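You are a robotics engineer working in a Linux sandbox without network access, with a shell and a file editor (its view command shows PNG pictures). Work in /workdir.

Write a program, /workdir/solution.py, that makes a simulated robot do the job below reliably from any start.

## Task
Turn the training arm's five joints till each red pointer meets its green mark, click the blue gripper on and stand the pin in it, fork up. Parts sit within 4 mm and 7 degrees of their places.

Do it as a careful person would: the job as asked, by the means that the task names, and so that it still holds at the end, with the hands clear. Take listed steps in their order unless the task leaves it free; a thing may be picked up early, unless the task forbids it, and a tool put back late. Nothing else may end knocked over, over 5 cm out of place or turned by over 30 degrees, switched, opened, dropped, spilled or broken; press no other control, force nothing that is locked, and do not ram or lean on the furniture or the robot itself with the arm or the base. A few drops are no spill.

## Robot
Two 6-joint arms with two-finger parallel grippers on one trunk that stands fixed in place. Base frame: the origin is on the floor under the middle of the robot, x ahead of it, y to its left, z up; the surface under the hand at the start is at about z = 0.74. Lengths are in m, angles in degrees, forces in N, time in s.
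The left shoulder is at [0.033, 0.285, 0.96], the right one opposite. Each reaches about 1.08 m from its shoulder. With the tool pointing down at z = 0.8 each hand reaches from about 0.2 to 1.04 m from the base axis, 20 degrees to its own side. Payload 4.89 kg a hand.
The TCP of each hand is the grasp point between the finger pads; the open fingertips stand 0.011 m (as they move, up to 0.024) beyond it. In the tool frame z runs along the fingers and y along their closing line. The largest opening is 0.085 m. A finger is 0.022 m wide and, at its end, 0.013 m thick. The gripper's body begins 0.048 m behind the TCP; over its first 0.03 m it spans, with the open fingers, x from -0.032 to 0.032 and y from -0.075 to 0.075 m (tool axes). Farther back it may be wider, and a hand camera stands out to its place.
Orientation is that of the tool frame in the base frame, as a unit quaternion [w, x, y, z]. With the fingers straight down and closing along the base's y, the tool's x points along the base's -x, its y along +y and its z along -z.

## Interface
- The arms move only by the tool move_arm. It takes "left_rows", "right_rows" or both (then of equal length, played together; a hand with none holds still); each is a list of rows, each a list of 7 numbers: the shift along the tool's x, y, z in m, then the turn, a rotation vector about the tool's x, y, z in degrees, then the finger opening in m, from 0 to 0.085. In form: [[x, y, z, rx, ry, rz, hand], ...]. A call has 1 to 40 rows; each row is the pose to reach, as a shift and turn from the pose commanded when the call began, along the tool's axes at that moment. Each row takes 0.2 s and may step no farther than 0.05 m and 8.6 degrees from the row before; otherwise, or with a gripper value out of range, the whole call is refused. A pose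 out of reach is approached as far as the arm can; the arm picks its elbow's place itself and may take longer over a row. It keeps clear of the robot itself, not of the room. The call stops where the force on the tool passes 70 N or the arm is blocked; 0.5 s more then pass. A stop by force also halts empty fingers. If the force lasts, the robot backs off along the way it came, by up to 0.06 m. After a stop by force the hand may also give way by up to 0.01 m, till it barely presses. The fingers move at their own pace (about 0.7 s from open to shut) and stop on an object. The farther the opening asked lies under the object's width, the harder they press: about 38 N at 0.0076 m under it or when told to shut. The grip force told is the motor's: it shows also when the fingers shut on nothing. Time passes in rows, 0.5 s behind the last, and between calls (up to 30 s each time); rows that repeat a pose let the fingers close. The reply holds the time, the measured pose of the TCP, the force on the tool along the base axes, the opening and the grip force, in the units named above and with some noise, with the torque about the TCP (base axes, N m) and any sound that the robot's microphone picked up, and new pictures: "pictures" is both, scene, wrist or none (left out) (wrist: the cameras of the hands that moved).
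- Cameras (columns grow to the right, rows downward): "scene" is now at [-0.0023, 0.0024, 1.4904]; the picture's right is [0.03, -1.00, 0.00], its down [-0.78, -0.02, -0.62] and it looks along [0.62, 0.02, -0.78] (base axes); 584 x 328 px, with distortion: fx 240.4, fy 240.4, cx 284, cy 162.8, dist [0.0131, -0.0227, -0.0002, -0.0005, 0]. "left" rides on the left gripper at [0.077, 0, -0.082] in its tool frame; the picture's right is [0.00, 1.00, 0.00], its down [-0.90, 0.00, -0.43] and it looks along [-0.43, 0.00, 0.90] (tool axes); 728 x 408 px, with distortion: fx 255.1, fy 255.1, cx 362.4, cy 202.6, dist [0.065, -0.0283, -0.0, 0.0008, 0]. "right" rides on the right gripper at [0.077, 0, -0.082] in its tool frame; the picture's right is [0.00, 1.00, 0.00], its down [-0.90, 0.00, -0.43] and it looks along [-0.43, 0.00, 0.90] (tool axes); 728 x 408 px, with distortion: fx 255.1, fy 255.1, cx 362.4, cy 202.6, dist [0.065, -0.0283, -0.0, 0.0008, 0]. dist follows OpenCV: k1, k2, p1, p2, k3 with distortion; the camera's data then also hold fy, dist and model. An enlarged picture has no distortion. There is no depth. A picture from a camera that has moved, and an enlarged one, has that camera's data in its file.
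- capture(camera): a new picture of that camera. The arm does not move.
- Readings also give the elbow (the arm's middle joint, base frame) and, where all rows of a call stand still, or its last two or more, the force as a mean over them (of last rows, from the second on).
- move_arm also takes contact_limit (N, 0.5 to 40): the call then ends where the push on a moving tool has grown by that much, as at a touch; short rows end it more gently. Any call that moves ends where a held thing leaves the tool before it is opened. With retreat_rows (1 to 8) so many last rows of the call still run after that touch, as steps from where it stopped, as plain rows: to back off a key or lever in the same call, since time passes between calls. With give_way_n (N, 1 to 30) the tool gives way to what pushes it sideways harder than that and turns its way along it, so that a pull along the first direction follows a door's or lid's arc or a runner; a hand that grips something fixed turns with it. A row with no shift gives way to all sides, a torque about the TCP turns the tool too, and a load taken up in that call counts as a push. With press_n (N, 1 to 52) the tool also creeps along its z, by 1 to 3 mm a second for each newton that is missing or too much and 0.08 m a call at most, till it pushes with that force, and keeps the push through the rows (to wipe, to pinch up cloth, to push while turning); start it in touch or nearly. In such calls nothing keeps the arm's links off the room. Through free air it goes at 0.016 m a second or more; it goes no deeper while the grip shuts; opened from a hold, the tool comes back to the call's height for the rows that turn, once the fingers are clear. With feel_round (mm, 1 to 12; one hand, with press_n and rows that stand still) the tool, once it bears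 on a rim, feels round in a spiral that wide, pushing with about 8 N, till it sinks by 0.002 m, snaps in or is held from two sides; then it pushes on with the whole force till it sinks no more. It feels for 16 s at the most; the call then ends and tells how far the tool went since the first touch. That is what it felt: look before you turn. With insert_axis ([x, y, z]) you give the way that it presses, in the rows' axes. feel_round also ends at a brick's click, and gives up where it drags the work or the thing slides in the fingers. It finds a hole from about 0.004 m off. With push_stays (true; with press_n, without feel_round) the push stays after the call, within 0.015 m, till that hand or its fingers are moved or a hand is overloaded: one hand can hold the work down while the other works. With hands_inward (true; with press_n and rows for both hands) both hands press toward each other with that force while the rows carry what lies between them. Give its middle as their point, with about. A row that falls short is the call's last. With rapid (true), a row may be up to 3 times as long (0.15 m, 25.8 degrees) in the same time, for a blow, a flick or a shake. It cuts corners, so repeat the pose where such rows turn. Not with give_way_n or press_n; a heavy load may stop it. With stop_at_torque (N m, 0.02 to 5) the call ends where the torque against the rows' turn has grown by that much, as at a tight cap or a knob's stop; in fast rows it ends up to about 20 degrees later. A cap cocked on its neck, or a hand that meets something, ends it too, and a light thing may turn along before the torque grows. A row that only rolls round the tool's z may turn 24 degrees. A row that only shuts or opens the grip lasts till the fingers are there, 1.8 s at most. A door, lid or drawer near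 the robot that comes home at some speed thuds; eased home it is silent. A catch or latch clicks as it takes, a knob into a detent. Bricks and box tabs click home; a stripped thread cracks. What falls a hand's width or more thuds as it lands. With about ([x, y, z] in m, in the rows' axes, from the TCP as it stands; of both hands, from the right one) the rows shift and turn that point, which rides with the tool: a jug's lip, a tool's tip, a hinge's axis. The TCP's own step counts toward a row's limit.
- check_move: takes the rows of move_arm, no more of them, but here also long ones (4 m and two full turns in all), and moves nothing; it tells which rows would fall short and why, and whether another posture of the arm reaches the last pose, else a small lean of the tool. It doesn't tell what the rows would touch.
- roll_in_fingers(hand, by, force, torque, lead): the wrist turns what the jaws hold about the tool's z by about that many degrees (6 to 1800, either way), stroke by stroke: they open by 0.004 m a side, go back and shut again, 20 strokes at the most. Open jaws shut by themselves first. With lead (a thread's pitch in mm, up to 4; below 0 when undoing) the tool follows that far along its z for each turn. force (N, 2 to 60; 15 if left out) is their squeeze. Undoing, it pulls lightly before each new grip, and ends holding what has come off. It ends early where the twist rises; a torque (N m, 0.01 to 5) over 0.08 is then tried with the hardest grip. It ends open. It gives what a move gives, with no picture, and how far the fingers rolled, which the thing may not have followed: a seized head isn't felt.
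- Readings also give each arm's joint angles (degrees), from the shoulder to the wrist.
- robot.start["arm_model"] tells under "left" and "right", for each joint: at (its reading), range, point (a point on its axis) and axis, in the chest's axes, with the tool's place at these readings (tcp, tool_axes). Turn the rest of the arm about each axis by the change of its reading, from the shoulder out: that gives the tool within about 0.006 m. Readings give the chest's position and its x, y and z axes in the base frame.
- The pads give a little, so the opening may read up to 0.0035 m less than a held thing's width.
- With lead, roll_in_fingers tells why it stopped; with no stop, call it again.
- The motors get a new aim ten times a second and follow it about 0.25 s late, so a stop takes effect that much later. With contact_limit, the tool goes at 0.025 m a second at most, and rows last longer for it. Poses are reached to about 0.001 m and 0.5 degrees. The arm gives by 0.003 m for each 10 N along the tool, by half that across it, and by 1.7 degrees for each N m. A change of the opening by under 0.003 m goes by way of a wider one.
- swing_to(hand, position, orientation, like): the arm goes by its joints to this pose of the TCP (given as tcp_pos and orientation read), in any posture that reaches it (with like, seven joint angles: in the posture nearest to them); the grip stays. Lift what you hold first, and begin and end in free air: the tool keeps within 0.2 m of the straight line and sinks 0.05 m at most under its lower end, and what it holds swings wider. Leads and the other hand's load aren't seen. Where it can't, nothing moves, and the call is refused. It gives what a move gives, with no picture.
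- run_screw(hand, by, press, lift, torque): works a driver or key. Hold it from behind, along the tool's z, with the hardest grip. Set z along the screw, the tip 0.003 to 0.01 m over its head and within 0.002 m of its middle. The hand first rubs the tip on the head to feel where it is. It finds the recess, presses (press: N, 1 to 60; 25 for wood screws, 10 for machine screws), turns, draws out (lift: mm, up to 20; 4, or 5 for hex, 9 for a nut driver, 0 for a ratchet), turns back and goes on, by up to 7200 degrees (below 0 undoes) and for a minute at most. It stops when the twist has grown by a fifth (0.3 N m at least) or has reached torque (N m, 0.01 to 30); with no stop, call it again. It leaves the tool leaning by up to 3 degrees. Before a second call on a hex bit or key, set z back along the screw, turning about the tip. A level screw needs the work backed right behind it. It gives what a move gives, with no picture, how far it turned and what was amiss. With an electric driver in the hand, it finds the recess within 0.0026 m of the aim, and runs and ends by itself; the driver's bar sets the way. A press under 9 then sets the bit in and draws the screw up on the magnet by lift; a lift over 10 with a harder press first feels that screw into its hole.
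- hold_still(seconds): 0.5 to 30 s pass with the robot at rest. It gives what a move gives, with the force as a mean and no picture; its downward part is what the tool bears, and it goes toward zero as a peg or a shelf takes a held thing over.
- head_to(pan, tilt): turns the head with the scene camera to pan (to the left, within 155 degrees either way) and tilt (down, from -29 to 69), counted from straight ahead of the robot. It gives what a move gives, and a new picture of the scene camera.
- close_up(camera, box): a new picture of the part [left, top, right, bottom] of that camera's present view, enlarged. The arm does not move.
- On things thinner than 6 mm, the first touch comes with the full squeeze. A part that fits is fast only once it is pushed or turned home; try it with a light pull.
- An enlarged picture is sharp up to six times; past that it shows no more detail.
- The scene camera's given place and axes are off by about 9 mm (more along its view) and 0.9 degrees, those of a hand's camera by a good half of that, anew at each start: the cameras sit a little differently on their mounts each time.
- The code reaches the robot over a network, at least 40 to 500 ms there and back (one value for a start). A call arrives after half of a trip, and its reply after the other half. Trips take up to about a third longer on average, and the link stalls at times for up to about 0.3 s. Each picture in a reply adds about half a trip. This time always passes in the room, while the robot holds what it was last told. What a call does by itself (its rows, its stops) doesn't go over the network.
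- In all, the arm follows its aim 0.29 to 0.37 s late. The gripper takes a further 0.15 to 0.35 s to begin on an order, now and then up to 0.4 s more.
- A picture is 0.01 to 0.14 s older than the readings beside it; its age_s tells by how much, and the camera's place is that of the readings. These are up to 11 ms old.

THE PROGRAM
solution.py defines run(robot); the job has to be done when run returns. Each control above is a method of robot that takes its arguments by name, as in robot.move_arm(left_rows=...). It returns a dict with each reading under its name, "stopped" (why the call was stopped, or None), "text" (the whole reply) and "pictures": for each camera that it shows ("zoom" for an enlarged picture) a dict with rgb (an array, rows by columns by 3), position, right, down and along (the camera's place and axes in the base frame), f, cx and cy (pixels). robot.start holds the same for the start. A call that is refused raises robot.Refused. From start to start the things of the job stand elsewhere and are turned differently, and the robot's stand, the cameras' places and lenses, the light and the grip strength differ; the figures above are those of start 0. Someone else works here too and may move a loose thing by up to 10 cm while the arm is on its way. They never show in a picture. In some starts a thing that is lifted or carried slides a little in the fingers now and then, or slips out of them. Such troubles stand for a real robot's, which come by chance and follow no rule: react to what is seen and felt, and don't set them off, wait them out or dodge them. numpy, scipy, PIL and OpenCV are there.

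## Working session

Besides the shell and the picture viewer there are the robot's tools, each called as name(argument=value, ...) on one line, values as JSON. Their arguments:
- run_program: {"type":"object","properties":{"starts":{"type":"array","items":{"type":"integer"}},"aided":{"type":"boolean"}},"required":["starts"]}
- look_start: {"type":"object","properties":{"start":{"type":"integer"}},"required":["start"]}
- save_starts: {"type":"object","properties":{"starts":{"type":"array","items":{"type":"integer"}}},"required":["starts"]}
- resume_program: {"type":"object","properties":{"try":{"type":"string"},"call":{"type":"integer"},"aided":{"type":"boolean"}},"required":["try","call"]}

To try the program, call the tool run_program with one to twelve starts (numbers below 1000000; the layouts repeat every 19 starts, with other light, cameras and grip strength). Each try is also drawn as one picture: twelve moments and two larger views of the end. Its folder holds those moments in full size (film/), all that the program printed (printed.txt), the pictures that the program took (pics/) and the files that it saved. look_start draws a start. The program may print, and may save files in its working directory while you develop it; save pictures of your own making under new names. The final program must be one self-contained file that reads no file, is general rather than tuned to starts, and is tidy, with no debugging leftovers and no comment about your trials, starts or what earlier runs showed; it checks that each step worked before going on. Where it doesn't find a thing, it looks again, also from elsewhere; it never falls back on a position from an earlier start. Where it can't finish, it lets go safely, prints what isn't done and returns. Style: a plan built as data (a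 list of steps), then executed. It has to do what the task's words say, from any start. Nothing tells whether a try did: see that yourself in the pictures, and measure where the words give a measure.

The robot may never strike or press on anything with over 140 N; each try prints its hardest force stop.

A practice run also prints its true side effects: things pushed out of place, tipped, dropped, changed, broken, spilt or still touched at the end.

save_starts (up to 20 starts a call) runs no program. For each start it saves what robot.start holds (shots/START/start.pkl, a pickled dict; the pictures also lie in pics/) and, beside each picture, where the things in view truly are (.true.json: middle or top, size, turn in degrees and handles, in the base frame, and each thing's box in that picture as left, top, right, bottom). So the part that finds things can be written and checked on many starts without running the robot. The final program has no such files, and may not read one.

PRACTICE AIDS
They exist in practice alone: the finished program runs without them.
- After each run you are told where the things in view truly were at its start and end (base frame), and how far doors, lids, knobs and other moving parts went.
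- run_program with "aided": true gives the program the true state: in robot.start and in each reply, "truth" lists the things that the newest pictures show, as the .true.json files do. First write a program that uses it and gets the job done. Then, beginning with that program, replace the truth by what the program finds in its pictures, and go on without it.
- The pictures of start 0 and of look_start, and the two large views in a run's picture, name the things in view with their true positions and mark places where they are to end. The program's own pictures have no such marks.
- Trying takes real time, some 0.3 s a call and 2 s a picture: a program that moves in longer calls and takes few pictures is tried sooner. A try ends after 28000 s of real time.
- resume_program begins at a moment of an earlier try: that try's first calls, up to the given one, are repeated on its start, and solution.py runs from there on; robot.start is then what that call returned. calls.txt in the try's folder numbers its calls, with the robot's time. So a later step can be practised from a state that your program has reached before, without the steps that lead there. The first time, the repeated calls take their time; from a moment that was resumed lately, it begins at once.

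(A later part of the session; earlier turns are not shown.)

```bash
cd /workdir; cat src/d_hand.py
```

```text
# ---------------------------------------------------------------- the robot

class Camera:
    """One of the robot's cameras, with the correction of its mount found so far."""

    def __init__(self, robot, name):
        self.robot, self.name = robot, name
        self.lens = robot.start["pictures"][name]
        self.mount = np.zeros(6)
        self.base = None   # the training arm's base plate as this camera places it, once calibrated

    def enlarged(self, given, points, margin, cover=()):
        """A View of the points and a margin in metres round them, from the camera's given pose."""
        local = moved(inv(given @ pose_of(self.mount)), np.reshape(points, (-1, 3)))
        depth = np.maximum(local[:, 2:], 0.03)
        focal, size = self.lens["f"], np.array(self.lens["rgb"].shape[1::-1])
        pixels = local[:, :2] / depth * focal + (self.lens["cx"], self.lens["cy"])
        low, high = (pixels - margin * focal / depth).min(0), (pixels + margin * focal / depth).max(0)
        extent = size * np.clip(((high - low) / size).max(), 1 / 6, 1)
        corner = np.clip((low + high - extent) / 2, 0, size - extent)
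        reply = self.robot.close_up(camera=self.name, box=[int(v) for v in np.r_[corner, corner + extent]])
        return View(reply["pictures"]["zoom"], self.mount, cover)


class Head(Camera):
    def __init__(self, robot):
        super().__init__(robot, "scene")
        self.given = camera_pose(self.lens)

    def face(self, pan, tilt):
        self.given = camera_pose(self.robot.head_to(pan=pan, tilt=tilt)["pictures"]["scene"])

    def view(self, points, margin):
        return self.enlarged(self.given, points, margin)


class Hand(Camera):
    """An arm with its gripper and camera."""

    WIDE = 0.085
    EMPTY = 0.008
    REAL_JOINTS = [0, 1, 3, 4, 5, 6]
    EASY = np.array([(-120, -80, 14, 15, 25, -168), (120, 100, 155, 235, 155, 168)])
    LINK_RADIUS = 0.07
    GIVE = np.array([0.00015, 0.00015, 0.0003])

    def __init__(self, robot, name):
        super().__init__(robot, name)
        model = robot.start["arm_model"][name]
        chest = shift(robot.start["chest position"])
        chest[:3, :3] = np.transpose(robot.start["chest axes"])
        self.rest, self.range, self.points, self.axes = (
            np.array(model[key], float)[self.REAL_JOINTS] for key in ("at", "range", "point", "axis"))
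        self.points, self.axes = moved(chest, self.points), self.axes @ chest[:3, :3].T
        self.tool = shift(model["tcp"])
        self.tool[:3, :3] = Rotation.from_matrix(np.transpose(model["tool_axes"])).as_matrix()
        self.tool = chest @ self.tool
        self.sounds = []
        self.note(robot.start)
        self.aim, self.opening = self.pose, self.WIDE
        self.eye = inv(self.pose) @ camera_pose(self.lens)
        self.home = shift((0.36, np.sign(self.points[0, 1]) * 0.55, 1.17)) @ DOWN
        self.load = None   # (part, its pose in the tool's frame)

    def note(self, reply):
        w, x, y, z = reply[self.name + "_orientation"]
        self.pose = shift(reply[self.name + "_tcp_pos"])
        self.pose[:3, :3] = Rotation.from_quat([x, y, z, w]).as_matrix()
        self.joints = np.array(reply[self.name + "_joint angles"], float)[self.REAL_JOINTS]
        self.force = np.array(reply[self.name + "_contact_force"], float)
        self.width = reply[self.name + "_width"]
        self.rested = False
        for text in reply["text"].splitlines():
            if text.startswith("heard:"):
                self.sounds += text[6:].replace(",", " ").split()

    # kinematics

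    def forward(self, joints):
        """The tool's pose, and a point on each joint's axis with that axis."""
        pose, points, axes = np.eye(4), [], []
        for point, axis, angle in zip(self.points, self.axes, joints - self.rest):
            points.append(pose[:3, :3] @ point + pose[:3, 3])
            axes.append(pose[:3, :3] @ axis)
            about = turn(axis, angle)
            about[:3, 3] = point - about[:3, :3] @ point
            pose = pose @ about
        return pose @ self.tool, np.array(points), np.array(axes)

    def solve(self, goal, near=None):
        """Joint angles that reach the goal, or None."""
        joints = (self.rest if near is None else near).copy()
        for _ in range(25):
            tool, points, axes = self.forward(joints)
            miss = np.r_[goal[:3, 3] - tool[:3, 3], 0.3 * cv2.Rodrigues(goal[:3, :3] @ tool[:3, :3].T)[0].ravel()]
            if norm(miss) < 1e-4:
                return joints
            slopes = np.vstack([np.cross(axes, tool[:3, 3] - points).T, 0.3 * axes.T])
            step = np.degrees(np.linalg.solve(slopes.T @ slopes + 1e-4 * np.eye(6), slopes.T @ miss))
            joints = joints + step * min(1, 25 / np.abs(step).max())
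            joints[5] = (joints[5] + 180) % 360 - 180
            joints[:5] = np.clip(joints[:5], *self.range[:5].T)
        return None

    def room(self, joints, solids, obstacles, floor, spare=0.0):
        """The least gap from the obstacles or the floor to these solids on the tool, or to the rest of
        the hand and arm grown by spare."""
        if joints is None or (joints < self.EASY[0]).any() or (joints > self.EASY[1]).any():
            return -1.0
        tool, points, _ = self.forward(joints)
        local = moved(inv(tool), obstacles)
        local = np.vstack([local[(np.abs(local + 0.08 * Z) < 0.17).all(1)], (1, 1, 1)])
        gaps = []
        for index, solid in enumerate(HAND_BODY + solids):
            half, upward = norm(solid.map[:3, :3], axis=0), (tool @ solid.map)[2]
            offsets = np.abs((local - solid.map[:3, 3]) @ (solid.map[:3, :3] / half)) - half
            gap = min(np.sqrt((np.maximum(offsets, 0) ** 2).sum(1).min()), upward[3] - np.abs(upward[:3]).sum() - floor)
            gaps.append(gap - spare * (index < len(HAND_BODY)))
        for a, b in zip(points[2:], points[3:]):
            share = np.clip((obstacles - a) @ (b - a) / ((b - a) @ (b - a)), 0, 1)
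            gap = min(norm(obstacles - a - share[:, None] * (b - a), axis=1).min(), b[2] - floor)
            gaps.append(gap - self.LINK_RADIUS - spare)
        return min(*gaps, 0.04)

    def span(self, start, end):
        """How long the even way between two sets of joint angles is, with a degree counted as 5 mm."""
        tools = [self.forward(joints)[0] for joints in np.linspace(start, end, 5)]
        return 4 * (np.array([apart(a, b) for a, b in zip(tools, tools[1:])]) * (1, 0.005)).max() + 1e-6

    def detours(self, pose, joints):
        """Joint angles of places to pass through near a pose: drawn back, raised or moved aside."""
        poses = [shift(up * Z) @ backed(pose, back) for back, up in (
            (0.04, 0), (0.08, 0), (0.15, 0), (0, 0.06), (0, 0.13), (0, 0.21), (0.1, 0.2))]
        poses += [shift(side * axis + up * Z) @ pose
                  for axis, side, up in product((X, Y), (-0.07, 0.07), (0.01, 0.18))]
        found = [self.solve(via, joints) for via in poses]
        return [via for via in found if via is not None] + [joints - (0, lift, 0, 0, 0, 0) for lift in (5, 12, 22)]

    def allowed(self, stops):
        """Whether the robot finds the way from here through these joint angles clear of its own body."""
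        stops = [self.joints, *stops]
        way = [joints for a, b in zip(stops, stops[1:]) for joints in np.linspace(a, b, 2 + int(self.span(a, b) / 0.2))[1:]]
        rows = self.rows([self.forward(joints)[0] for joints in way[:40]])
        try:
            return "fall short" not in self.robot.check_move(**{self.name + "_rows": rows})["text"]
        except self.robot.Refused:
            return False

    # motion

    def rows(self, poses):
        return [[*map(float, vector_of(inv(self.aim) @ pose)), float(self.opening)] for pose in poses]

    def follow(self, poses, **options):
        """Play the poses; False if the move was stopped or fell short."""
        self.sounds = []
        for first in range(0, len(poses), 40):
            some = poses[first:first + 40]
            reply = self.robot.move_arm(**{self.name + "_rows": self.rows(some)}, **options)
            self.note(reply)
            if reply["stopped"] or apart(self.pose, some[-1])[0] > 0.012:
                self.aim = self.pose
                return False
            self.aim = some[-1]
        return True

    def glide(self, goal, step=0.015, **options):
        """Go straight to the goal, keeping the offset by which the arm now follows its aim."""
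        return self.follow(line(self.aim, self.aim @ inv(self.pose) @ goal, step), **options)

    def nudge(self, goal, ahead=np.eye(4)):
        """Make up for most of the way from the measured pose to the goal, plus a step ahead; then rest."""
        aim = ahead @ self.aim @ pose_of(0.6 * vector_of(inv(self.pose) @ goal))
        self.follow(line(self.aim, aim, 0.005, 2) + [aim] * 3)

    def settle(self, goal, within=0.0005):
        """Bring the measured pose onto a goal in free air."""
        if apart(self.pose, goal)[0] > 0.003:
            self.glide(goal, 0.005)
        for _ in range(4):
            distance, angle = apart(self.pose, goal)
            if distance < within and angle < 0.4:
                break
            self.nudge(goal)

    def relax(self, free_force):
        """Give way until the hand no longer pushes on what it grips."""
        for _ in range(3):
            push = (self.force - free_force) @ self.pose[:3, :3]
            if norm(push) < 2:
                break
            self.follow([self.aim @ shift(np.clip(push * self.GIVE, -0.003, 0.003))] * 4)

    def set_fingers(self, opening):
        opening = float(np.clip(opening, 0, self.WIDE))
        if opening != self.opening:
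            self.opening = opening
            self.follow([self.aim])

    def pause(self, seconds=0.5):
        self.note(self.robot.hold_still(seconds=seconds))
        self.rested = True

    def blindness(self, hold):
        """By how many degrees the camera looks too nearly along the axis of a thing held like this."""
        sight = moved(hold, self.eye[:3, 3]) - hold[:3, 3]
        return max(0.0, 40 - np.degrees(np.arccos(abs(sight[2]) / norm(sight))))

    def carrying(self, pose):
        """The tool's pose that has its load at the given pose."""
        return pose @ inv(self.load[1])

    def outline(self):
        """The solids that ride on the tool."""
        return finger_solids(self.width) + (placed(self.load[0].solids, self.load[1]) if self.load else [])

    # looking

    def viewpoint(self, target, distance, bearing, slant):
        """The tool's pose that has the target in the camera's picture, clear of the fingers,
        seen along a bearing and slant degrees off plumb."""
        sight = self.eye @ turn(X, 13)
        tool = turn(Z, bearing) @ turn(Y, np.degrees(np.arccos(sight[2, 2])) - slant) @ DOWN
        eye = tool @ sight
        return shift(target - distance * eye[:3, 2] - eye[:3, 3]) @ tool

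    def view(self, points, margin):
        if not self.rested:
            self.pause()
        return self.enlarged(self.pose @ self.eye, points, margin, placed(finger_solids(self.width), self.pose))
```

```bash
cd /workdir; sed -n 1,400p src/e_job.py
```

```text
# ---------------------------------------------------------------- the job

class Job:
    """What is known of the bench, and the steps of the work."""

    TABLE = 0.74
    STAND_OFF = 0.06   # where a straight approach begins
    PLAY = 0.016       # how much wider than a thing the fingers open
    ON_MARK = 3.0      # degrees

    def __init__(self, robot):
        self.head = Head(robot)
        self.hands = [Hand(robot, "right"), Hand(robot, "left")]
        self.hand = self.hands[0]
        self.base = None
        self.angles = np.array(LEAFLET_ANGLES)
        self.unread = 0     # how many joints, from the turret on, may have moved since they were read
        self.views = []     # those of the last reading
        self.mounted = []
        self.loose = {}
        self.walls = np.zeros((0, 3))
        self.setbacks = 0   # of the step in hand

    # what stands where

    @property
    def table(self):
        return self.TABLE if self.base is None else self.base[2, 3]

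    def flange(self, angles=None):
        return link_poses(self.base, self.angles if angles is None else angles)[5]

    def arm(self, angles=None, base=None, parts=None):
        """The training arm with the parts on it; what is not given is as it stands."""
        base, angles = self.base if base is None else base, self.angles if angles is None else angles
        flange = link_poses(base, angles)[5]
        return arm_solids(base, angles) + [solid for part in (self.mounted if parts is None else parts)
                                           for solid in placed(part.solids, flange @ part.seat)]

    def things(self, angles=None, without=None):
        return self.arm(angles) + [
            solid for name, solids in self.loose.items() if name != without for solid in solids]

    def obstacles(self, angles=None, without=None):
        return np.vstack([surface(self.things(angles, without)), surface(TRUNK, 0.06), self.walls])

    # getting about

    def route(self, goal, margin=0.0):
        """Poses along a free way for the working hand to the goal, or None."""
        hand, obstacles, outline = self.hand, self.obstacles(), self.hand.outline()
        start, end = hand.solve(hand.aim, hand.joints), hand.solve(goal)

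        def room(joints):
            return hand.room(joints, outline, obstacles, self.table)

        if start is None or room(end) <= margin:
            return None
        ends = [(hand.aim, room(start)), (goal, room(end))]
        stops = [start, end] + [via for via in hand.detours(hand.aim, start) + hand.detours(goal, end) if room(via) > 0]

        def leg(a, b, wanted):
            """The even way between two stops, slower where it is narrow; None if it is too narrow."""
            length, share, way = hand.span(a, b), 0.0, []
            while share < 1:
                joints = a + (b - a) * share
                way.append(hand.forward(joints)[0])
                gap = room(joints)
                if gap < min(wanted, *(least - 0.002 + apart(way[-1], pose)[0] / 8 for pose, least in ends)):
                    return None
                share += np.clip(gap, 0.006, 0.035) / length
            return way + [hand.forward(b)[0]]

        for wanted in (0.025, 0.01, 0.003):
            lengths, legs = norm(np.array(stops)[:, None] - stops, axis=2) + 5, {}
            while (before := dijkstra(lengths, indices=0, return_predecessors=True)[1])[1] >= 0:
                hops = [(before[1], 1)]
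                while hops[0][0]:
                    hops.insert(0, (before[hops[0][0]], hops[0][0]))
                for hop in sorted(set(hops) - set(legs), key=min):
                    legs[hop] = leg(stops[hop[0]], stops[hop[1]], wanted)
                    if not legs[hop]:
                        break
                else:
                    if hand.allowed([stops[b] for _, b in hops]):
                        return [pose for hop in hops for pose in legs[hop]][1:-1] + [goal]
                    hop = max(hops, key=lambda hop: lengths[hop])
                lengths[hop] = 0
        return None

    def travel(self, goal, margin=0.0):
        """Go to the goal; False, with nothing moved, if there is no free way."""
        way = self.route(goal, margin)
        if way and not self.hand.follow(way):
            raise Stuck(f"the {self.hand.name} hand was stopped on its way")
        return bool(way)

    def go(self, goal):
        if not self.travel(goal):
            raise Stuck(f"the {self.hand.name} hand has no free way")

    def stand_before(self, target, distance, bearing, slant):
        """Bring the hand's camera as near to that viewpoint as it can get."""
        if not self.hand.load:
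            self.hand.set_fingers(Hand.WIDE)
        return any(self.travel(self.hand.viewpoint(target, distance + more, bearing * share, slant + other), 0.025)
                   for share in (1, 0.7, 0.4) for other in (0, -12, 12, -25) for more in (0, 0.04, 0.09))

    def use(self, hand):
        """Make this the working hand."""
        if hand is not self.hand:
            self.park()
            self.hand = hand
        if hand.base is None:
            self.calibrate()
        self.base = hand.base

    def is_parked(self):
        return apart(self.hand.pose, self.hand.home)[0] < 0.02

    def park(self):
        if not self.is_parked():
            self.go(self.hand.home)

    def clear_view(self):
        """Take both hands up and to the sides."""
        for hand in self.hands:
            raised = shift(max(0.0, self.TABLE + 0.38 - hand.aim[2, 3]) * Z) @ hand.aim
            if not hand.follow(line(hand.aim, raised, 0.035) + line(raised, hand.home, 0.035)):
                raise Stuck(f"the {hand.name} hand did not get to its side")

    # measuring the training arm

    def fit_arm(self, camera, views, place, angle, mount, **options):
        """Fit the arm to a camera's views; return its base, its angles and the camera's mount.

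        place and mount are spreads as (metres, degrees), angle in degrees.
        """
        def model(changes):
            for view in views:
                view.pose = view.given @ pose_of(camera.mount + changes[11:])
            return self.arm(self.angles + changes[6:11], self.base @ pose_of(changes[:6]))

        spread = np.r_[[place[0]] * 3, 0, 0, place[1], np.ones(5) * angle, np.repeat(mount, 3)]
        changes = fit(model, spread, views, **options)
        return self.base @ pose_of(changes[:6]), self.angles + changes[6:11], camera.mount + changes[11:]

    def link_support(self, views, link, angles):
        others = self.arm(angles)[len(arm_solids(self.base, angles)):]
        others += arm_solids(self.base, angles, [k for k in range(6) if k != link])
        return support(arm_solids(self.base, angles, [link]), views, others)

    def arm_views(self, camera):
        poses = link_poses(self.base, self.angles)
        tip = [poses[4][:3, 3], moved(poses[5], (0, 0, 0.07 + 0.04 * len(self.mounted)))]
        return [camera.view([pose[:3, 3] for pose in poses] + tip, 0.05), camera.view(tip, 0.03)]

    def middle(self):
        return np.mean([pose[:3, 3] for pose in link_poses(self.base, self.angles)], axis=0)

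    def find_arm(self):
        self.head.face(*[(0, 50), (20, 42), (-20, 42), (0, 62)][self.setbacks % 4])
        solids = arm_solids(np.eye(4), self.angles)
        wide = self.head.view(BENCH, 0)
        for guess in likeliest(wide, solids, arm_guesses(wide, self.TABLE), 0.025)[:3]:
            self.base = guess
            views = self.arm_views(self.head)[:1]
            self.base = fitted(solids, guess, views, (0.01, 0.01, 0.004, 0, 0, 6), spans=(0.015,))
            if support(self.arm(), views) > 0.4:
                self.walls = surroundings(wide, self.base, self.arm())
                return
        raise Stuck("the training arm is not to be seen")

    def calibrate(self):
        """Find the working hand's camera mount, and the arm, from views all round."""
        hand, views = self.hand, []
        for bearing, slant in ((0, 40), (55, 45), (20, 8), (-55, 45)):
            if self.stand_before(self.middle(), 0.27, bearing, slant):
                views += self.arm_views(hand)
                if len(views) == 2:
                    self.base = self.fit_arm(hand, views[:1], (0.015, 2), 0, (0, 0), spans=(0.04, 0.012))[0]
        if len(views) < 6:
            raise Stuck(f"the {hand.name} hand cannot get round the training arm")
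        self.base, _, hand.mount = self.fit_arm(hand, views[::2], (0.01, 2), 0, (0.005, 0.5), spans=(0.02, 0.008))
        self.base, self.angles, hand.mount = self.fit_arm(hand, views, (0.005, 1), 2, (0.003, 0.5))
        if not self.confirm_angles(views, 5):
            raise Stuck("the joints do not show clearly")
        hand.base = self.base

    def measure_arm(self):
        """Calibrate the first hand on the arm, and the head on what that hand found."""
        self.use(self.hands[0])
        self.park()
        views = self.arm_views(self.head)[:1]
        self.head.mount = self.fit_arm(self.head, views, (0, 0), 0, (0.006, 0.6), spans=(0.04, 0.012))[2]
        self.walls = surroundings(self.head.view(BENCH, 0), self.base, self.arm())

    def shows(self, joint, views):
        """Whether the views bear out the joint's angle, by some link that it carries."""
        return any(self.link_support(views, link, self.angles) > 0.5 for link in range(joint + 1, 6))

    def confirm_angles(self, views, count):
        """Whether the views bear out the first so many joints; one that is not as thought is tried all round."""
        for joint in range(count):
            if not self.shows(joint, views):
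                tries = [self.angles + change * np.eye(5)[joint] for change in sorted(range(-180, 180, 2), key=abs)]
                best = max(tries, key=lambda angles: self.link_support(views, joint + 1, angles))
                if self.link_support(views, joint + 1, best) < SURE:
                    return False
                self.angles = best
                self.angles = self.fit_arm(self.hand, views, (0.0004, 0.1), 2, (0, 0))[1]
        return True

    def near_seat(self, part, views, heights=(0,)):
        """Where the views show the part in or on its seat, or None."""
        below = self.mounted[:self.mounted.index(part)] if part in self.mounted else self.mounted
        others = self.arm(parts=below)
        seat = self.flange() @ part.seat
        poses = [fitted(part.solids, seat @ shift(height * Z), views, (0.001, 0.001, 0.003, 2, 2, 4), others, seat)
                 for height in heights]
        pose, share = best_of(part.solids, poses, views, others)
        return pose if share > SURE else None

    def sits(self, part, views):
        """Whether the views show the part home in its seat."""
        pose = self.near_seat(part, views)
        return pose is not None and np.less(apart(self.flange() @ part.seat, pose), (0.0025, 6)).all()

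    def is_read(self):
        return not self.unread

    def read_arm(self):
        """Measure the joint angles and see that the mounted parts sit; in doubt, from more sides."""
        views, spread = [], np.where(np.arange(5) < self.unread, 3, 0.1)
        for bearing in (0, 40, -40):
            if self.stand_before(self.middle(), 0.24 + 0.02 * self.setbacks, bearing, 45):
                views += self.arm_views(self.hand)
                self.angles = self.fit_arm(self.hand, views, (0.0004, 0.1), spread, (0, 0), reaches=WIDER)[1]
                if self.sits(self.mounted[-1], views) if self.mounted else self.shows(self.unread - 1, views):
                    break
        if not views:
            raise Stuck("there is no free place to look at the training arm from")
        while self.mounted and not self.sits(self.mounted[-1], views):
            print(f"The {self.mounted.pop().name} does not sit in its place.")
        if not self.mounted and not self.confirm_angles(views, self.unread):
            print("The joints do not show clearly; going by what the hand felt.")
        self.unread, self.views = 0, views

    # gripping

    def fits(self, hand, tools, width, clouds, spare=0.0):
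        """Whether the open hand has room at each pose, and on its way in there, among that pose's obstacles."""
        fingers, ways = finger_solids(width + self.PLAY), []
        for tool, cloud in zip(tools, clouds):
            stops = []
            for back in np.linspace(0, self.STAND_OFF, 4):
                stops.append(hand.solve(backed(tool, back), stops[-1] if stops else None))
                if hand.room(stops[-1], fingers, cloud, self.table, spare) < 0.0025:
                    return False
            ways.append([stops[-1], stops[0]])
        return all(map(hand.allowed, ways))

    def pick_one(self, options):
        """The first of the options; after setbacks, a later one."""
        some = list(islice(options, 1 + self.setbacks // 2))
        return some[-1] if some else None

    def close_in(self, tool, width):
        """From the stand-off, go in and grip; return the force on the hand as it was in free air."""
        hand = self.hand
        hand.pause()
        free_force = hand.force
        if not hand.glide(tool, 0.004, contact_limit=6):
            raise Stuck("the fingers touched something on their way in")
        hand.settle(tool)
        hand.set_fingers(0)
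        if abs(hand.width - width + 0.001) > 0.004:
            raise Stuck("the fingers did not close on what they should")
        return free_force

    def let_go(self):
        hand = self.hand
        hand.load = None
        hand.set_fingers(hand.width + self.PLAY)
        hand.follow(line(hand.aim, backed(hand.aim, self.STAND_OFF), 0.008))

    # turning the joints

    def felt_angles(self, link, hold, guess):
        """The joint angles that the pose of the gripping hand implies."""
        def miss(angles):
            off = vector_of(inv(link_poses(self.base, angles)[link] @ hold) @ self.hand.pose)
            return np.r_[off[:3] / MM, off[3:], (angles - guess) / 20]

        return least_squares(miss, guess).x

    def ways_to_turn(self, joint, aim):
        """Links to hold, with the hold, its width and the angles that one stroke then gets to.

        Long strokes and handy holds come first. The joints before this one are led onto their
        marks too, except by the mounted gripper, which that would pull off.
        """
        rest = aim - self.angles[joint]
        counts = sorted({int(abs(rest) / STROKES[joint] * finer) + 1 for finer in (1, 2, 4)})
        handles = FOREARM if joint < 3 else CAPPED_FLANGE if self.mounted else FLANGE
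        for strokes, handle in product(counts, handles):
            goal = self.angles.copy()
            goal[joint] += rest / strokes
            if handles is not CAPPED_FLANGE:
                goal[:joint] = MARKS[:joint]
            stages = np.linspace(self.angles, goal, 4)
            frames = np.array([link_poses(self.base, angles)[handle.link] @ handle.frame for angles in stages])
            clouds = [self.obstacles(angles) for angles in stages]
            for grasp in sorted(grasps(handle.grip), key=lambda grasp: grasp.doubt + awkwardness(frames @ grasp.tool)):
                if self.fits(self.hand, frames @ grasp.tool, grasp.width, clouds):
                    yield handle.link, handle.frame @ grasp.tool, grasp.width, goal

    def is_on_mark(self, joint):
        return abs(self.angles[joint] - MARKS[joint]) < self.ON_MARK

    def turn_joint(self, joint, aim=0.0):
        """Grip the arm and lead the joint one stroke towards the aim, which is its mark unless given."""
        self.empty_hand()
        self.use(self.hands[self.setbacks // 3 % 2])
        hand, choice = self.hand, self.pick_one(self.ways_to_turn(joint, aim))
        if not choice:
            raise Stuck(f"there is no room to turn the {JOINTS[joint]}")
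        link, hold, width, goal = choice
        start = link_poses(self.base, self.angles)[link]
        hand.set_fingers(width + self.PLAY)
        self.go(backed(start @ hold, self.STAND_OFF))
        free_force = self.close_in(start @ hold, width)

        self.unread, lead, asked = link, inv(start) @ hand.aim, goal
        way = np.linspace(self.angles, goal, 2 + int(np.abs(goal - self.angles).max() / 2.5))[1:]
        for _ in range(4):
            poses = [link_poses(self.base, angles)[link] @ lead for angles in way]
            went = hand.follow(poses + poses[-1:] * 2, contact_limit=30)
            self.angles = self.felt_angles(link, hold, goal)
            if not went:
                raise Stuck(f"the {JOINTS[joint]} resisted")
            if (np.abs(goal - self.angles) < (0.4, 0.4, 0.4, 0.7, 0.7)).all() or abs(goal[joint]) > self.ON_MARK:
                break
            asked = asked + np.clip(0.7 * (goal - self.angles), -1.5, 1.5)
            way = [asked]
        hand.relax(free_force)
        self.let_go()

    def offset(self, angles):
        """How far the pin's place is from where it is with every pointer on its mark."""
        ends = [moved(self.flange(some) @ PIN.seat, [0 * Z, 0.035 * Z]) for some in (angles, MARKS)]
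        return norm(ends[0] - ends[1], axis=1).max()

    def is_true(self):
        too_late = bool(self.mounted or self.hand.load)
        return too_late or self.offset(self.angles) < 0.0012 and np.abs(self.angles - MARKS).max() < 1

    def true_up(self):
        """Take out what the joints are still off by, all at once, with the flange in the fingers."""
        self.turn_joint(4)

    def has_kept(self):
        return self.offset(self.angles) < 0.003

    def bring_back(self):
        """Turn back the joint that takes the pin's place farthest off."""
        self.turn_joint(int(np.argmax([self.offset(alone) for alone in np.diag(self.angles)])))

    # finding the loose things

    def lookouts(self):
        """Cameras with a wide view of the bench, from one place after another."""
        for pan, tilt, aside in ((0, 50, 0), (10, 60, 0), (25, 45, 0.45)):
            self.park()
            self.head.face(pan, tilt)
            yield self.head, self.head.view(BENCH + aside * Y, 0)
        for x, y in ((0, 0.2), (0, -0.2), (-0.15, 0), (0.12, 0.05)):
            spot = moved(self.base, (x, y, 0))
            if self.stand_before(spot, 0.38, -200 * y, 15):
                yield self.hand, self.hand.view(spot, 0.2)

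    def on_bench(self, places):
        """Those of the places that are not far from the training arm, set down on the bench."""
        return [np.r_[place[:2], self.table] for place in places if norm(place - self.base[:3, 3]) < 0.8]

    def patches(self, view, colour, least, most):
        """Places under patches of that colour and size, the nearest to the arm first."""
        found = self.on_bench(spots(view, colour, self.table + 0.012, least, most))
        return sorted(found, key=lambda place: norm(place - self.base[:3, 3]))[:4]

    def find_block(self, camera, wide):
        for spot in self.patches(wide, "black", 0.04, 0.12):
            view = camera.view(spot + 0.02 * Z, 0.06)
            pose, share = best_match(view, BLOCK, turned_about(spot, whole=180), 0.024, self.arm())
            if share > SURE:
                self.loose["block"] = placed(BLOCK, pose)
                return pose
        return None

    def standing_at(self, part, camera, spot):
```

```bash
cd /workdir; sed -n 401,760p src/e_job.py
```

```text
        view = camera.view(spot + 0.025 * Z, 0.04)
        pose, share = best_match(view, part.solids, turned_about(spot, whole=180), 0.012, self.things())
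        return pose if share > SURE else None

    def lying_at(self, part, camera, spot, span):
        """The part's likeliest pose near the spot, whichever way up it is, and how well it shows."""
        view, others = camera.view(spot + 0.02 * Z, 0.04 + span), self.things()
        poses = [pose for rest in part.rests for pose in turned_about(spot, rest)]
        pose, share = best_match(view, part.solids, poses, span, others)
        if camera is self.hand and FAINT < share < SURE:
            return best_of(part.solids, [propped(part, pose, [view], others)], [view], others)
        return pose, share

    def pin_suspects(self, camera, wide):
        """Places where something like the pin shows, the likeliest first."""
        places = self.on_bench(specks(wide, self.table + 0.009, self.things()))[:8]
        matches = sorted((self.lying_at(PIN, camera, spot, 0.026) for spot in places), key=lambda match: -match[1])
        return self.on_bench(PIN.middle(pose) for pose, share in matches[:3] if share > FAINT)

    def look_closely(self, part, spot):
        self.use(self.hands[int(spot[1] > 0.2)])
        for bearing in (0, 60 * np.sign(self.base[1, 3] - spot[1])):
            if self.stand_before(spot, 0.2, bearing, 25):
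                pose, share = self.lying_at(part, self.hand, spot, 0.012)
                if share > SURE:
                    return pose
        return None

    def sightings(self, part):
        """The part's pose, or None, from one look after another: on its seat, standing as usual, fallen over."""
        yield self.near_seat(part, self.views, np.linspace(0, part.depth, 4))
        for camera, wide in self.lookouts():
            block = self.find_block(camera, wide)
            if part is GRIPPER:
                if block is not None:
                    self.loose[PIN.name] = placed(PIN.solids, block)
                suspects = self.patches(wide, "blue", 0.01, 0.05)
                if self.setbacks % 3 < 2:
                    yield from (self.standing_at(part, camera, spot) for spot in suspects)
            else:
                if block is not None:
                    yield from (self.standing_at(part, camera, moved(block, (x * MM, 0, HOLE_FLOOR))) for x in HOLES)
                suspects = self.pin_suspects(camera, wide)
            yield from (self.look_closely(part, spot) for spot in suspects)

    def find(self, part):
        """The part's pose as it is now, with both hands at the sides."""
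        self.loose.pop(part.name, None)
        pose = next((pose for pose in self.sightings(part) if pose is not None), None)
        if pose is None:
            raise Stuck(f"the {part.name} is not to be seen")
        self.loose[part.name] = placed(part.solids, pose)
        self.park()
        return pose

    def side_views(self, part, pose):
        return [self.hand.view(surface(placed(part.solids, pose)), 0.012) for bearing in (-50, 50)
                if self.stand_before(part.middle(pose), 0.19, bearing, 30)]

    def look_again(self, part, pose, side_views):
        """From the stand-off, the part's exact pose."""
        others = self.things(without=part.name)
        view = self.hand.view(surface(placed(part.solids, pose)), 0.012)
        around = turned_about(pose[:3, 3], shift(-pose[:3, 3]) @ pose)
        matches = [best_match(view, part.solids, [pose], 0.003, others),
                   best_match(view, part.solids, around[-7:] + around[:8], 0.01, others)]
        pose, share = max(matches, key=lambda match: match[1])
        views = side_views + [view]
        if side_views and share > FAINT:
            level = fitted(part.solids, pose, views, ON_LEVEL, others, reaches=WIDER)
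            pose = level if is_upright(level) else propped(part, level, views, others)
            share = max(share, support(placed(part.solids, pose), [view], others))
        if share < SURE:
            raise Stuck(f"the {part.name} is no longer where it was")
        return pose

    # carrying a part

    def seats(self, part, angles=None):
        """The part's seat, both ways round."""
        return [self.flange(angles) @ part.seat @ turn(Z, yaw) for yaw in (0, 180)]

    def free_places(self, part, rests):
        """Poses for the part on bare bench, well away from everything, and handy for its seat."""
        cloud = np.vstack([self.obstacles(without=part.name), surface(self.arm(MARKS))])[:, :2]
        around = [moved(self.base, (x, y, 0)) for x in (-0.1, -0.03, 0.04) for y in (-0.24, -0.2, 0.2, 0.27)]
        around.sort(key=lambda spot: -min(0.13, norm(cloud - spot[:2], axis=1).min()))
        return [shift(spot) @ turn(Z, yaw) @ rest
                for rest in rests for spot in around[:3] for yaw in (90, 0, 180, 270)]

    def ways_to_carry(self, part, pose, targets, hands, angles=None):
        """Hands and grasps with room both at the part and at one of the targets, the handiest first."""
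        others = self.obstacles(angles, without=part.name)
        cloud = np.vstack([others, surface(placed(part.solids, pose))])
        options = [grasp for grasp in part_grasps(part, pose) if tilt_of(pose @ grasp.tool) < 80]
        rated = [(doubt + 1.5 * self.hand.blindness(tool) + awkwardness([pose @ tool, target @ tool]), g, t)
                 for g, (tool, _, doubt) in enumerate(options) for t, target in enumerate(targets)
                 if tilt_of(target @ tool) < 95]
        rated = sorted((cost + 25 * (hand.base is None), h, g, t) for h, hand in enumerate(hands) for cost, g, t in rated)

        @cache
        def reaches(hand, g, spare):
            return self.fits(hand, [pose @ options[g].tool], options[g].width, [cloud], spare)

        for spare, (_, h, g, t) in product((0.012, 0.0), rated):
            hand, (tool, width, _) = hands[h], options[g]
            if reaches(hand, g, spare) and self.fits(hand, [targets[t] @ tool], width, [others], spare):
                yield hand, tool, width

    def fetch(self, part, pose, targets):
        """Pick the part up so that it can be brought to one of the targets."""
        hands, side_views = self.hands, []
        for _ in range(4):
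            self.loose[part.name] = placed(part.solids, pose)
            choice = self.pick_one(self.ways_to_carry(part, pose, targets, hands))
            if not choice:
                raise Stuck(f"there is no room to grip the {part.name}")
            hand, hold, width = choice
            self.use(hand)
            if not side_views and (tilt_of(pose @ hold) > 20 or not is_upright(pose)):
                side_views = self.side_views(part, pose)
            hand.set_fingers(width + self.PLAY)
            self.go(backed(pose @ hold, self.STAND_OFF))
            planned, pose, hands = pose, self.look_again(part, pose, side_views), [hand]
            if np.less(apart(planned, pose), (0.004, 8)).all():
                break
        else:
            raise Stuck(f"the {part.name} does not stay where it is seen")
        hand.follow(line(hand.aim, backed(pose @ hold, self.STAND_OFF)))
        self.close_in(pose @ hold, width)
        hand.load, self.views = (part, inv(hold)), []
        del self.loose[part.name]
        hand.follow(line(hand.aim, shift(0.03 * Z) @ hand.aim, 0.003))
        self.check_load()

    def check_load(self):
        if self.hand.width < Hand.EMPTY:
            raise Stuck(f"the {self.hand.load[0].name} slipped out of the fingers")

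    def bring(self, targets, height):
        """Carry the load to that height over the handiest target at which the hand has room; return that one."""
        hand, cloud = self.hand, self.obstacles()
        for target in sorted(targets, key=lambda target: round(awkwardness([hand.carrying(target)]))):
            tool = hand.carrying(target)
            if self.fits(hand, [tool], hand.width, [cloud]) and self.travel(shift(height * Z) @ tool):
                return target
        raise Stuck(f"there is no room to bring the {hand.load[0].name} where it should go")

    def put_down(self, places):
        hand, part = self.hand, self.hand.load[0]
        place = self.bring(places, 0.03)
        self.look_at_load()
        hand.settle(shift(0.015 * Z) @ hand.carrying(place))
        if hand.glide(shift(0.003 * Z) @ hand.carrying(place), 0.001, contact_limit=4):
            hand.glide(shift(-0.002 * Z) @ hand.carrying(place), 0.0004, contact_limit=2)
        self.loose[part.name] = placed(part.solids, place)
        self.let_go()

    def empty_hand(self):
        if self.hand.load:
            part = self.hand.load[0]
            self.put_down(self.free_places(part, part.rests[:2]))

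    def within_reach(self, part, pose):
        """Whether the part can be taken from there to its seat once the joints are on their marks."""
        return any(self.ways_to_carry(part, pose, self.seats(part, MARKS), self.hands, MARKS))

    def set_aside(self, part, pose):
        """Move the part to a free place within reach of its seat; if the arm hangs over it, swing that away first."""
        rests = part.rests[:2] + [inv(footprint(part, pose)[0])]

        @cache
        def good_places(rest):
            return [place for place in self.free_places(part, [rests[rest]]) if self.within_reach(part, place)]

        for swing, rest in product((0, -50, 50), range(3)):
            places, angles = good_places(rest), self.angles + swing * np.eye(5)[0]
            if any(self.ways_to_carry(part, pose, places, self.hands, angles)):
                if swing:
                    self.turn_joint(0, angles[0])
                    self.read_arm()
                    self.park()
                self.fetch(part, pose, places)
                self.put_down(places)
                return
        raise Stuck(f"there is no room to grip the {part.name}")

    def make_room(self):
        """If the turned arm would hang over the blue gripper, set that aside first."""
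        self.empty_hand()
        pose = self.find(GRIPPER)
        if not self.within_reach(GRIPPER, pose):
            self.set_aside(GRIPPER, pose)

    # mounting a part

    def look_at_load(self, *points):
        """Measure how the part lies in the fingers, in a view that also shows the points.

        Returns the view, or None if the part does not show clearly in it.
        """
        hand, others = self.hand, self.things()
        part, held = hand.load
        view = hand.view(np.vstack([surface(placed(part.solids, hand.pose @ held)), *points]), 0.012)
        self.check_load()

        def tipped(angle, spread, **options):
            return fitted(part.solids, hand.pose @ turn(Y, angle) @ held, [view], spread, others, hand.pose, **options)

        pose, share = best_of(part.solids, [tipped(0, (0.0007, 0.0004, 0.0004, 0.3, 0.1, 0.3))], [view], others)
        if share < 0.8:
            slid = [tipped(angle, (0.004, 0.0004, 0.004, 0.5, 5, 0.5), spans=(0.016,)) for angle in range(-48, 49, 8)]
            slid, better = best_of(part.solids, slid, [view], others)
            if better > share + 0.08:
                pose, share = slid, better
        if share < 0.5:
            return None
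        hand.load = part, inv(hand.pose) @ pose
        return view

    def sight(self, seat):
        """Measure, in one picture, the held part and its seat; return where the seat really is."""
        hand = self.hand
        part, held = hand.load
        view = self.look_at_load(moved(seat, (0, 0, -0.02)))
        if view is None:
            raise Stuck(f"the {part.name} does not show clearly in the fingers")
        if np.greater(apart(held, hand.load[1]), (0.005, 6)).any():
            raise Stuck(f"the {part.name} slid in the fingers")
        near = self.arm()[len(arm_solids(self.base, self.angles, range(4))):]
        cover = placed(part.solids, hand.pose @ hand.load[1])
        return fitted(placed(near, inv(seat)), seat, [view], (0.001, 0.001, 0.0002, 0, 0, 0), cover)

    def feel_home(self, seat):
        """Lower the held part in small steps, following where the seat's rim pushes it; whether it went home."""
        hand, part, bumps = self.hand, self.hand.load[0], 0
        hand.pause(1.5)
        free_force = hand.force
        for _ in range(70):
            height = (inv(seat) @ hand.pose @ hand.load[1])[2, 3]
            push = (hand.force - free_force) @ seat[:3, :3]
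            last_bit = height < 0.002
            bumped = push[2] > (5.5 if last_bit and part.clicks else 2.8)
            if "snap" in hand.sounds if part.clicks else height < 0.0003 or bumped and last_bit:
                return True
            bumps += bumped
            if bumps > 5 or height < -0.003:
                break
            if norm(push[:2]) > (0.8 if bumped else 1.5):
                seat = seat @ shift(np.clip(0.00025 * push, -0.0007, 0.0007) * (1, 1, 0))
            step = 0.0008 if bumped else -0.0005 if last_bit else -0.001
            hand.nudge(hand.carrying(seat @ shift(height * Z)), shift(step * seat[:3, 2]))
            self.check_load()
        hand.follow(line(hand.aim, shift((part.depth + 0.01 - height) * seat[:3, 2]) @ hand.aim, 0.002))
        return False

    def insert(self):
        """Bring the held part over its seat, aim it by sight, lower it home and let go."""
        hand, part = self.hand, self.hand.load[0]
        expected = self.bring(self.seats(part), part.depth + 0.02)
        for gap in (0.006, 0.003):
            seat = self.sight(expected)
            hand.settle(hand.carrying(seat @ shift((part.depth + gap) * Z)))
        self.unread = 5
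        if not self.feel_home(self.sight(expected)):
            raise Stuck(f"the {part.name} did not go home")
        self.let_go()
        self.mounted.append(part)

    def is_mounted(self, part):
        return part in self.mounted

    def mount(self, part):
        if self.setbacks % 4 == 3 or self.hand.load and self.hand.load[0] is not part:
            self.empty_hand()
        if not self.hand.load:
            pose = self.find(part)
            if not self.within_reach(part, pose):
                self.set_aside(part, pose)
                return
            self.fetch(part, pose, self.seats(part))
        self.insert()

    # setbacks

    def recover(self):
        """Unless a part is still held, open the fingers and draw back; have the joints read anew."""
        hand = self.hand
        hand.pause(1.5)
        if not hand.load or hand.width < Hand.EMPTY:
            self.let_go()
        if hand.base is not None:
            self.unread = 5

    def leave_safely(self):
        for action in (self.empty_hand, self.park) if self.base is not None else ():
            try:
                action()
            except (Stuck, self.hand.robot.Refused) as reason:
                print(f"While clearing the hands: {reason}.")


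# ---------------------------------------------------------------- the plan

# check tells whether the step holds; one without is done once its action has gone through.
# A step is carried out up to `runs` times; the work goes on without one that is not `needed`.
Step = namedtuple("Step", "words action check details runs needed", defaults=(None, (), 10, True))

PLAN = [
    Step("take the hands out of view", Job.clear_view),
    Step("find the training arm", Job.find_arm),
    Step("measure the training arm", Job.measure_arm),
    Step("read the joints", Job.read_arm, Job.is_read, runs=100),
    Step("get the blue gripper out of the arm's way", Job.make_room, runs=4, needed=False),
    *(Step(f"turn the {name} to its mark", Job.turn_joint, Job.is_on_mark, (joint,))
      for joint, name in enumerate(JOINTS)),
    Step("true the joints up", Job.true_up, Job.is_true, runs=3, needed=False),
    Step("bring back joints that gave way", Job.bring_back, Job.has_kept, runs=5, needed=False),
    Step("click the blue gripper on", Job.mount, Job.is_mounted, (GRIPPER,), runs=12),
    Step("stand the pin in the gripper", Job.mount, Job.is_mounted, (PIN,), runs=12),
    Step("take the hands clear", Job.park, Job.is_parked),
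]
MOST_SETBACKS = 10


def execute(plan, job):
    """Always carry out the first step that does not hold; return the steps that are left undone."""
    runs, setbacks = Counter(), Counter()

    def holds(step):
        return step.check(job, *step.details) if step.check else runs[step.words] > setbacks[step.words]

    def spent(step):
        return runs[step.words] >= step.runs or setbacks[step.words] >= MOST_SETBACKS

    def next_step():
        return next((step for step in plan if not holds(step) and (step.needed or not spent(step))), None)

    while (step := next_step()) and not spent(step):
        runs[step.words] += 1
        job.setbacks = setbacks[step.words]
        try:
            step.action(job, *step.details)
        except (Stuck, job.hand.robot.Refused) as reason:
            print(f"While trying to {step.words}: {reason}.")
            setbacks[step.words] += 1
            job.recover()
    if step:
        job.leave_safely()
    return [step for step in plan if step.needed and not holds(step)]


def run(robot):
    undone = execute(PLAN, Job(robot))
    if undone:
        print("Not done: " + "; ".join(step.words for step in undone) + ".")
    else:
        print("Done: the pointers are on their marks, the gripper is on and the pin stands in it.")
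```

```bash
cd /workdir; cat dev/hook.py; cat dev/drops.py; cat dev/lg.sh; ls runs/022_start14 | head -20
```

```text
# ======================= dev logging
import pickle, time
np.set_printoptions(precision=2, suppress=True, linewidth=200)
LOG = open('log.txt', 'w')
KEEP = []
def log(*a):
    print(*a, file=LOG, flush=True)
def keep(tag, view, solids, others=()):
    im = view.rgb[..., ::-1].copy()
    for p in view.edges(solids + unlined(others), 0.0015).pixel:
        cv2.circle(im, tuple(int(round(v * 16)) for v in p), 10, (0, 255, 255), -1, cv2.LINE_AA, 4)
    if view.rgb.shape[1] > 600: im = cv2.rotate(im, cv2.ROTATE_180)
    cv2.putText(im, tag, (3, 14), 0, 0.5, (0, 0, 255), 1)
    cv2.imwrite(f'ov_{len(KEEP):03d}.jpg', im); KEEP.append(tag)
    return len(KEEP) - 1
def wrap(cls, name, after=None, before=None):
    f = getattr(cls, name) if cls else globals()[name]
    def g(*a, **k):
        if before: before(*a, **k)
        r = f(*a, **k)
        if after: after(r, *a, **k)
        return r
    g.__name__ = name
    setattr(cls, name, g) if cls else globals().__setitem__(name, g)
def v6(p):
    v = vector_of(p); return np.r_[v[:3] * 1000, v[3:]]
TRUE = {}
NOW = [0]
def seen(r, hand, reply):
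    NOW[0] = reply.get('t', NOW[0])
    for k in reply.get('truth') or []: TRUE[k['name']] = k
    if reply.get('stopped'): log('   STOPPED', reply['stopped'][:150], hand.force)
    if 'heard:' in reply['text'] and 'snap' in reply['text'] or 'pop' in reply['text'] or 'thud' in reply['text']:
        log('   heard', [l for l in reply['text'].splitlines() if l.startswith('heard')])
wrap(Hand, 'note', seen)
wrap(Job, 'recover', None, lambda j: log('   RECOVER', j.setbacks))
wrap(Job, 'calibrate', lambda r, j: log('calibrated', j.hand.name, v6(j.base), j.angles, j.hand.mount * [1000, 1000, 1000, 1, 1, 1]))
wrap(Job, 'read_arm', lambda r, j: log('angles', j.angles, 'offset %.1f' % (j.offset(j.angles) * 1000), 'support', np.array([j.link_support(j.views, k, j.angles) or 0 for k in range(6)]), len(j.views) // 2, keep('arm', j.views[-2], j.arm()), keep('arm', j.views[-1], j.arm())))
wrap(Job, 'felt_angles', lambda r, j, *a: log('   felt', r, 'F', j.hand.force))
wrap(Job, 'close_in', lambda r, j, tool, w: log('grip', j.hand.name, 'tilt %.0f' % tilt_of(tool), 'w', w, j.hand.width, 'F', j.hand.force - r, j.hand.joints.round()))
wrap(None, 'best_match', lambda r, view, solids, poses, span, others=(), **k: log('match', len(solids), len(poses), None if r[0] is None else v6(r[0]), '%.2f' % r[1], None if r[0] is None else keep('match', view, placed(solids, r[0]), others)))
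_look = Job.look_at_load
def look(j, *a):
    h = j.hand; held = h.load[1]; views = []
    f = h.view
    h.view = lambda *b: views.append(f(*b)) or views[-1]
    try:
        return _look(j, *a)
    finally:
        del h.view
        if h.load and views:
            P = placed(h.load[0].solids, h.pose @ h.load[1])
            log('sight held', v6(h.load[1] @ inv(held)), 'support %.2f' % support(P, views[-1:], j.arm()), 'w', h.width, keep('sight', views[-1], P + j.arm()))
Job.look_at_load = look
SEAT = []
wrap(Job, 'sight', lambda r, j, seat: (log('      seat', (r[:3, 3] - seat[:3, 3]) * 1000), SEAT.__setitem__(slice(None), [r])))
def loaded(r, j):
    if SEAT and j.hand.load:
        log('   at', v6(inv(SEAT[0]) @ j.hand.pose @ j.hand.load[1])[:3].round(1), 'F', j.hand.force, *j.hand.sounds)
wrap(Job, 'check_load', loaded)
wrap(Job, 'let_go', lambda *a: SEAT.clear())
wrap(Job, 'near_seat', lambda r, j, part, views, *a: r is not None and log('near seat', part.name, v6(inv(j.flange() @ part.seat) @ r)))
_print = print
def print(*a, **k):
    _print(*a, **k)
    if not k: _print('PRINT', *a, file=LOG, flush=True)

# ---- state snapshots for resuming
CALLS = [0]
class Counting:
    def __init__(s, robot): s._r = robot; s.start = robot.start; s.Refused = robot.Refused
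    def __getattr__(s, name):
        f = getattr(s._r, name)
        def g(**k):
            CALLS[0] += 1
            r = f(**k)
            if name == 'check_move' and 'fall short' in r['text'] and VERBOSE: log('   check', r['text'][:330].replace('\n', ' '))
            return r
        return g
VERBOSE = False
PARTS = {p.name: p for p in (GRIPPER, PIN)}
def plain(v):
    if isinstance(v, Part): return ('#part', v.name)
    if isinstance(v, Solid): return ('#solid', tuple(v))
    if isinstance(v, (list, tuple)): return type(v)(plain(x) for x in v)
    if isinstance(v, dict): return {k: (np.zeros(x.shape[:2], np.uint8) if k == 'rgb' else plain(x)) for k, x in v.items()}
    return v
def unplain(v):
    if isinstance(v, tuple) and len(v) == 2 and isinstance(v[0], str) and v[0][0] == '#': return PARTS[v[1]] if v[0] == '#part' else Solid(*v[1])
    if isinstance(v, (list, tuple)): return type(v)(unplain(x) for x in v)
    if isinstance(v, dict): return {k: unplain(x) for k, x in v.items()}
    return v
COUNT = [0]
def snapshot(j, words):
    f = lambda o: plain({k: ([] if k == 'views' else v) for k, v in o.__dict__.items() if k not in ('robot', 'head', 'hands', 'hand')})
    COUNT[0] += 1
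    log('==', COUNT[0], words, 't', NOW[0], 'cpu', round(time.process_time()), 'call', CALLS[0])
    pickle.dump(dict(job=f(j), head=f(j.head), hands=[f(h) for h in j.hands], hand=j.hands.index(j.hand), calls=CALLS[0], done=list(DONE)),
                open(f'state_{COUNT[0]}.pkl', 'wb'))
DONE = set()
def logged(step):
    def action(j, *a):
        snapshot(j, step.words); getattr(j, step.action.__name__)(*a)
        if not step.check: DONE.add(step.words)
    return step._replace(action=action)
PLAN = [logged(s) for s in PLAN]
def restore(robot, s):
    def make(cls, d):
        o = cls.__new__(cls); o.__dict__.update(unplain(d)); o.robot = robot; return o
    j = make(Job, s['job']); j.head = make(Head, s['head']); j.hands = [make(Hand, h) for h in s['hands']]; j.hand = j.hands[s['hand']]
    CALLS[0] = s['calls']; DONE.update(s['done'])
    return j
STATE = None
EXPERIMENT = None
_run = run
def run(robot):
    robot = Counting(robot)
    if STATE is None: return _run(robot)
    import base64, zlib
    s = pickle.loads(zlib.decompress(base64.b64decode(STATE))); j = restore(robot, s)
    if EXPERIMENT and EXPERIMENT(j, robot): return
    print('left', [step.words for step in execute([step for step in PLAN if step.words not in DONE], j)])

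# ======================= test: let the part fall on the way, several times a try
DROPS = {'blue gripper': 2, 'pin': 3}
class Dropped(Exception): pass
RNG = [None]
_bring = Job.bring
def bring(j, targets, height):
    h = j.hand; name = h.load[0].name
    if targets[0][2, 3] < 0.85 or not DROPS[name]: return _bring(j, targets, height)
    if RNG[0] is None: RNG[0] = np.random.default_rng(int(h.pose[0, 3] * 1e6))
    def follow(poses, **k):
        DROPS[name] -= 1
        n = RNG[0].integers(1, len(poses))
        Hand.follow(h, poses[:n], **k)
        log('DROP', name, n, 'of', len(poses), 'at', v6(h.pose @ h.load[1])[:3] - v6(j.base)[:3])
        h.opening = min(0.085, h.width + 0.01); h.load = None
        Hand.follow(h, poses[n:n + 4]); raise Dropped
    h.follow = follow
    try: return _bring(j, targets, height)
    finally: del h.follow
Job.bring = bring
_mount = Job.mount
def mount(j, part):
    try: _mount(j, part)
    except Dropped: j.recover()
Job.mount = mount
PLAN = [s._replace(runs=25) if s.runs == 12 else s for s in PLAN]
MOST_SETBACKS = 4
def found(r, j, part):
    t = TRUE.get({'pin': 'sample clevis pin'}.get(part.name, part.name), {})
    log('FOUND', part.name, (part.middle(r) * 1000).round(1), 'axis', r[:3, 2], 'true', t.get('centre'), 't', NOW[0])
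wrap(Job, 'find', found)
wrap(Job, 'set_aside', lambda *a: log('SET ASIDE'))
wrap(Job, 'look_again', lambda r, j, part, *a: log('again', (part.middle(r) * 1000).round(1), 'axis', r[:3, 2]))
#!/bin/sh
# lg.sh run from-pattern lines : compact log
sed -n "/$2/,\$p" /workdir/runs/$1/log.txt | cut -c1-${4:-150} | grep -v '^near seat\|^match 3' | head -${3:-60} | awk '/^   at/{printf "%s;", substr($0,7); next}{print ""; printf "%s", $0}' | sed 's/  */ /g; s/\[ /[/g; s/ \]/]/g'; echo
calls.txt
film
film.png
log.txt
ov_000.jpg
ov_001.jpg
ov_002.jpg
ov_003.jpg
ov_004.jpg
ov_005.jpg
ov_006.jpg
ov_007.jpg
ov_008.jpg
ov_009.jpg
ov_010.jpg
ov_011.jpg
ov_012.jpg
ov_013.jpg
ov_014.jpg
ov_015.jpg
```

```bash
cd /workdir; for s in 14 16 17 18; do echo "== $s"; wc -l runs/022_start$s/log.txt; cat runs/022_start$s/printed.txt | cut -c1-200 | head -40; done
```

```text
== 14
234 runs/022_start14/log.txt
While trying to stand the pin in the gripper: the pin is no longer where it was.
While trying to read the joints: there is no free place to look at the training arm from.
While trying to read the joints: there is no free place to look at the training arm from.
While trying to read the joints: there is no free place to look at the training arm from.
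While trying to read the joints: there is no free place to look at the training arm from.
Not done: read the joints; stand the pin in the gripper.
== 16
505 runs/022_start16/log.txt
While trying to stand the pin in the gripper: there is no room to grip the pin.
While trying to stand the pin in the gripper: the pin is not to be seen.
While trying to stand the pin in the gripper: the pin is not to be seen.
While trying to stand the pin in the gripper: the pin is not to be seen.
Not done: stand the pin in the gripper.
== 17
169 runs/022_start17/log.txt
While trying to click the blue gripper on: the blue gripper is not to be seen.
While trying to click the blue gripper on: the right hand was stopped on its way.
While trying to click the blue gripper on: the right hand was stopped on its way.
While trying to click the blue gripper on: the right hand was stopped on its way.
Not done: click the blue gripper on; stand the pin in the gripper.
== 18
373 runs/022_start18/log.txt
While trying to click the blue gripper on: the right hand was stopped on its way.
While trying to stand the pin in the gripper: there is no room to grip the pin.
While trying to stand the pin in the gripper: the fingers touched something on their way in.
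The blue gripper does not sit in its place.
While trying to click the blue gripper on: the blue gripper is not to be seen.
While trying to click the blue gripper on: the blue gripper is not to be seen.
While trying to click the blue gripper on: the blue gripper is not to be seen.
Not done: click the blue gripper on; stand the pin in the gripper.
```

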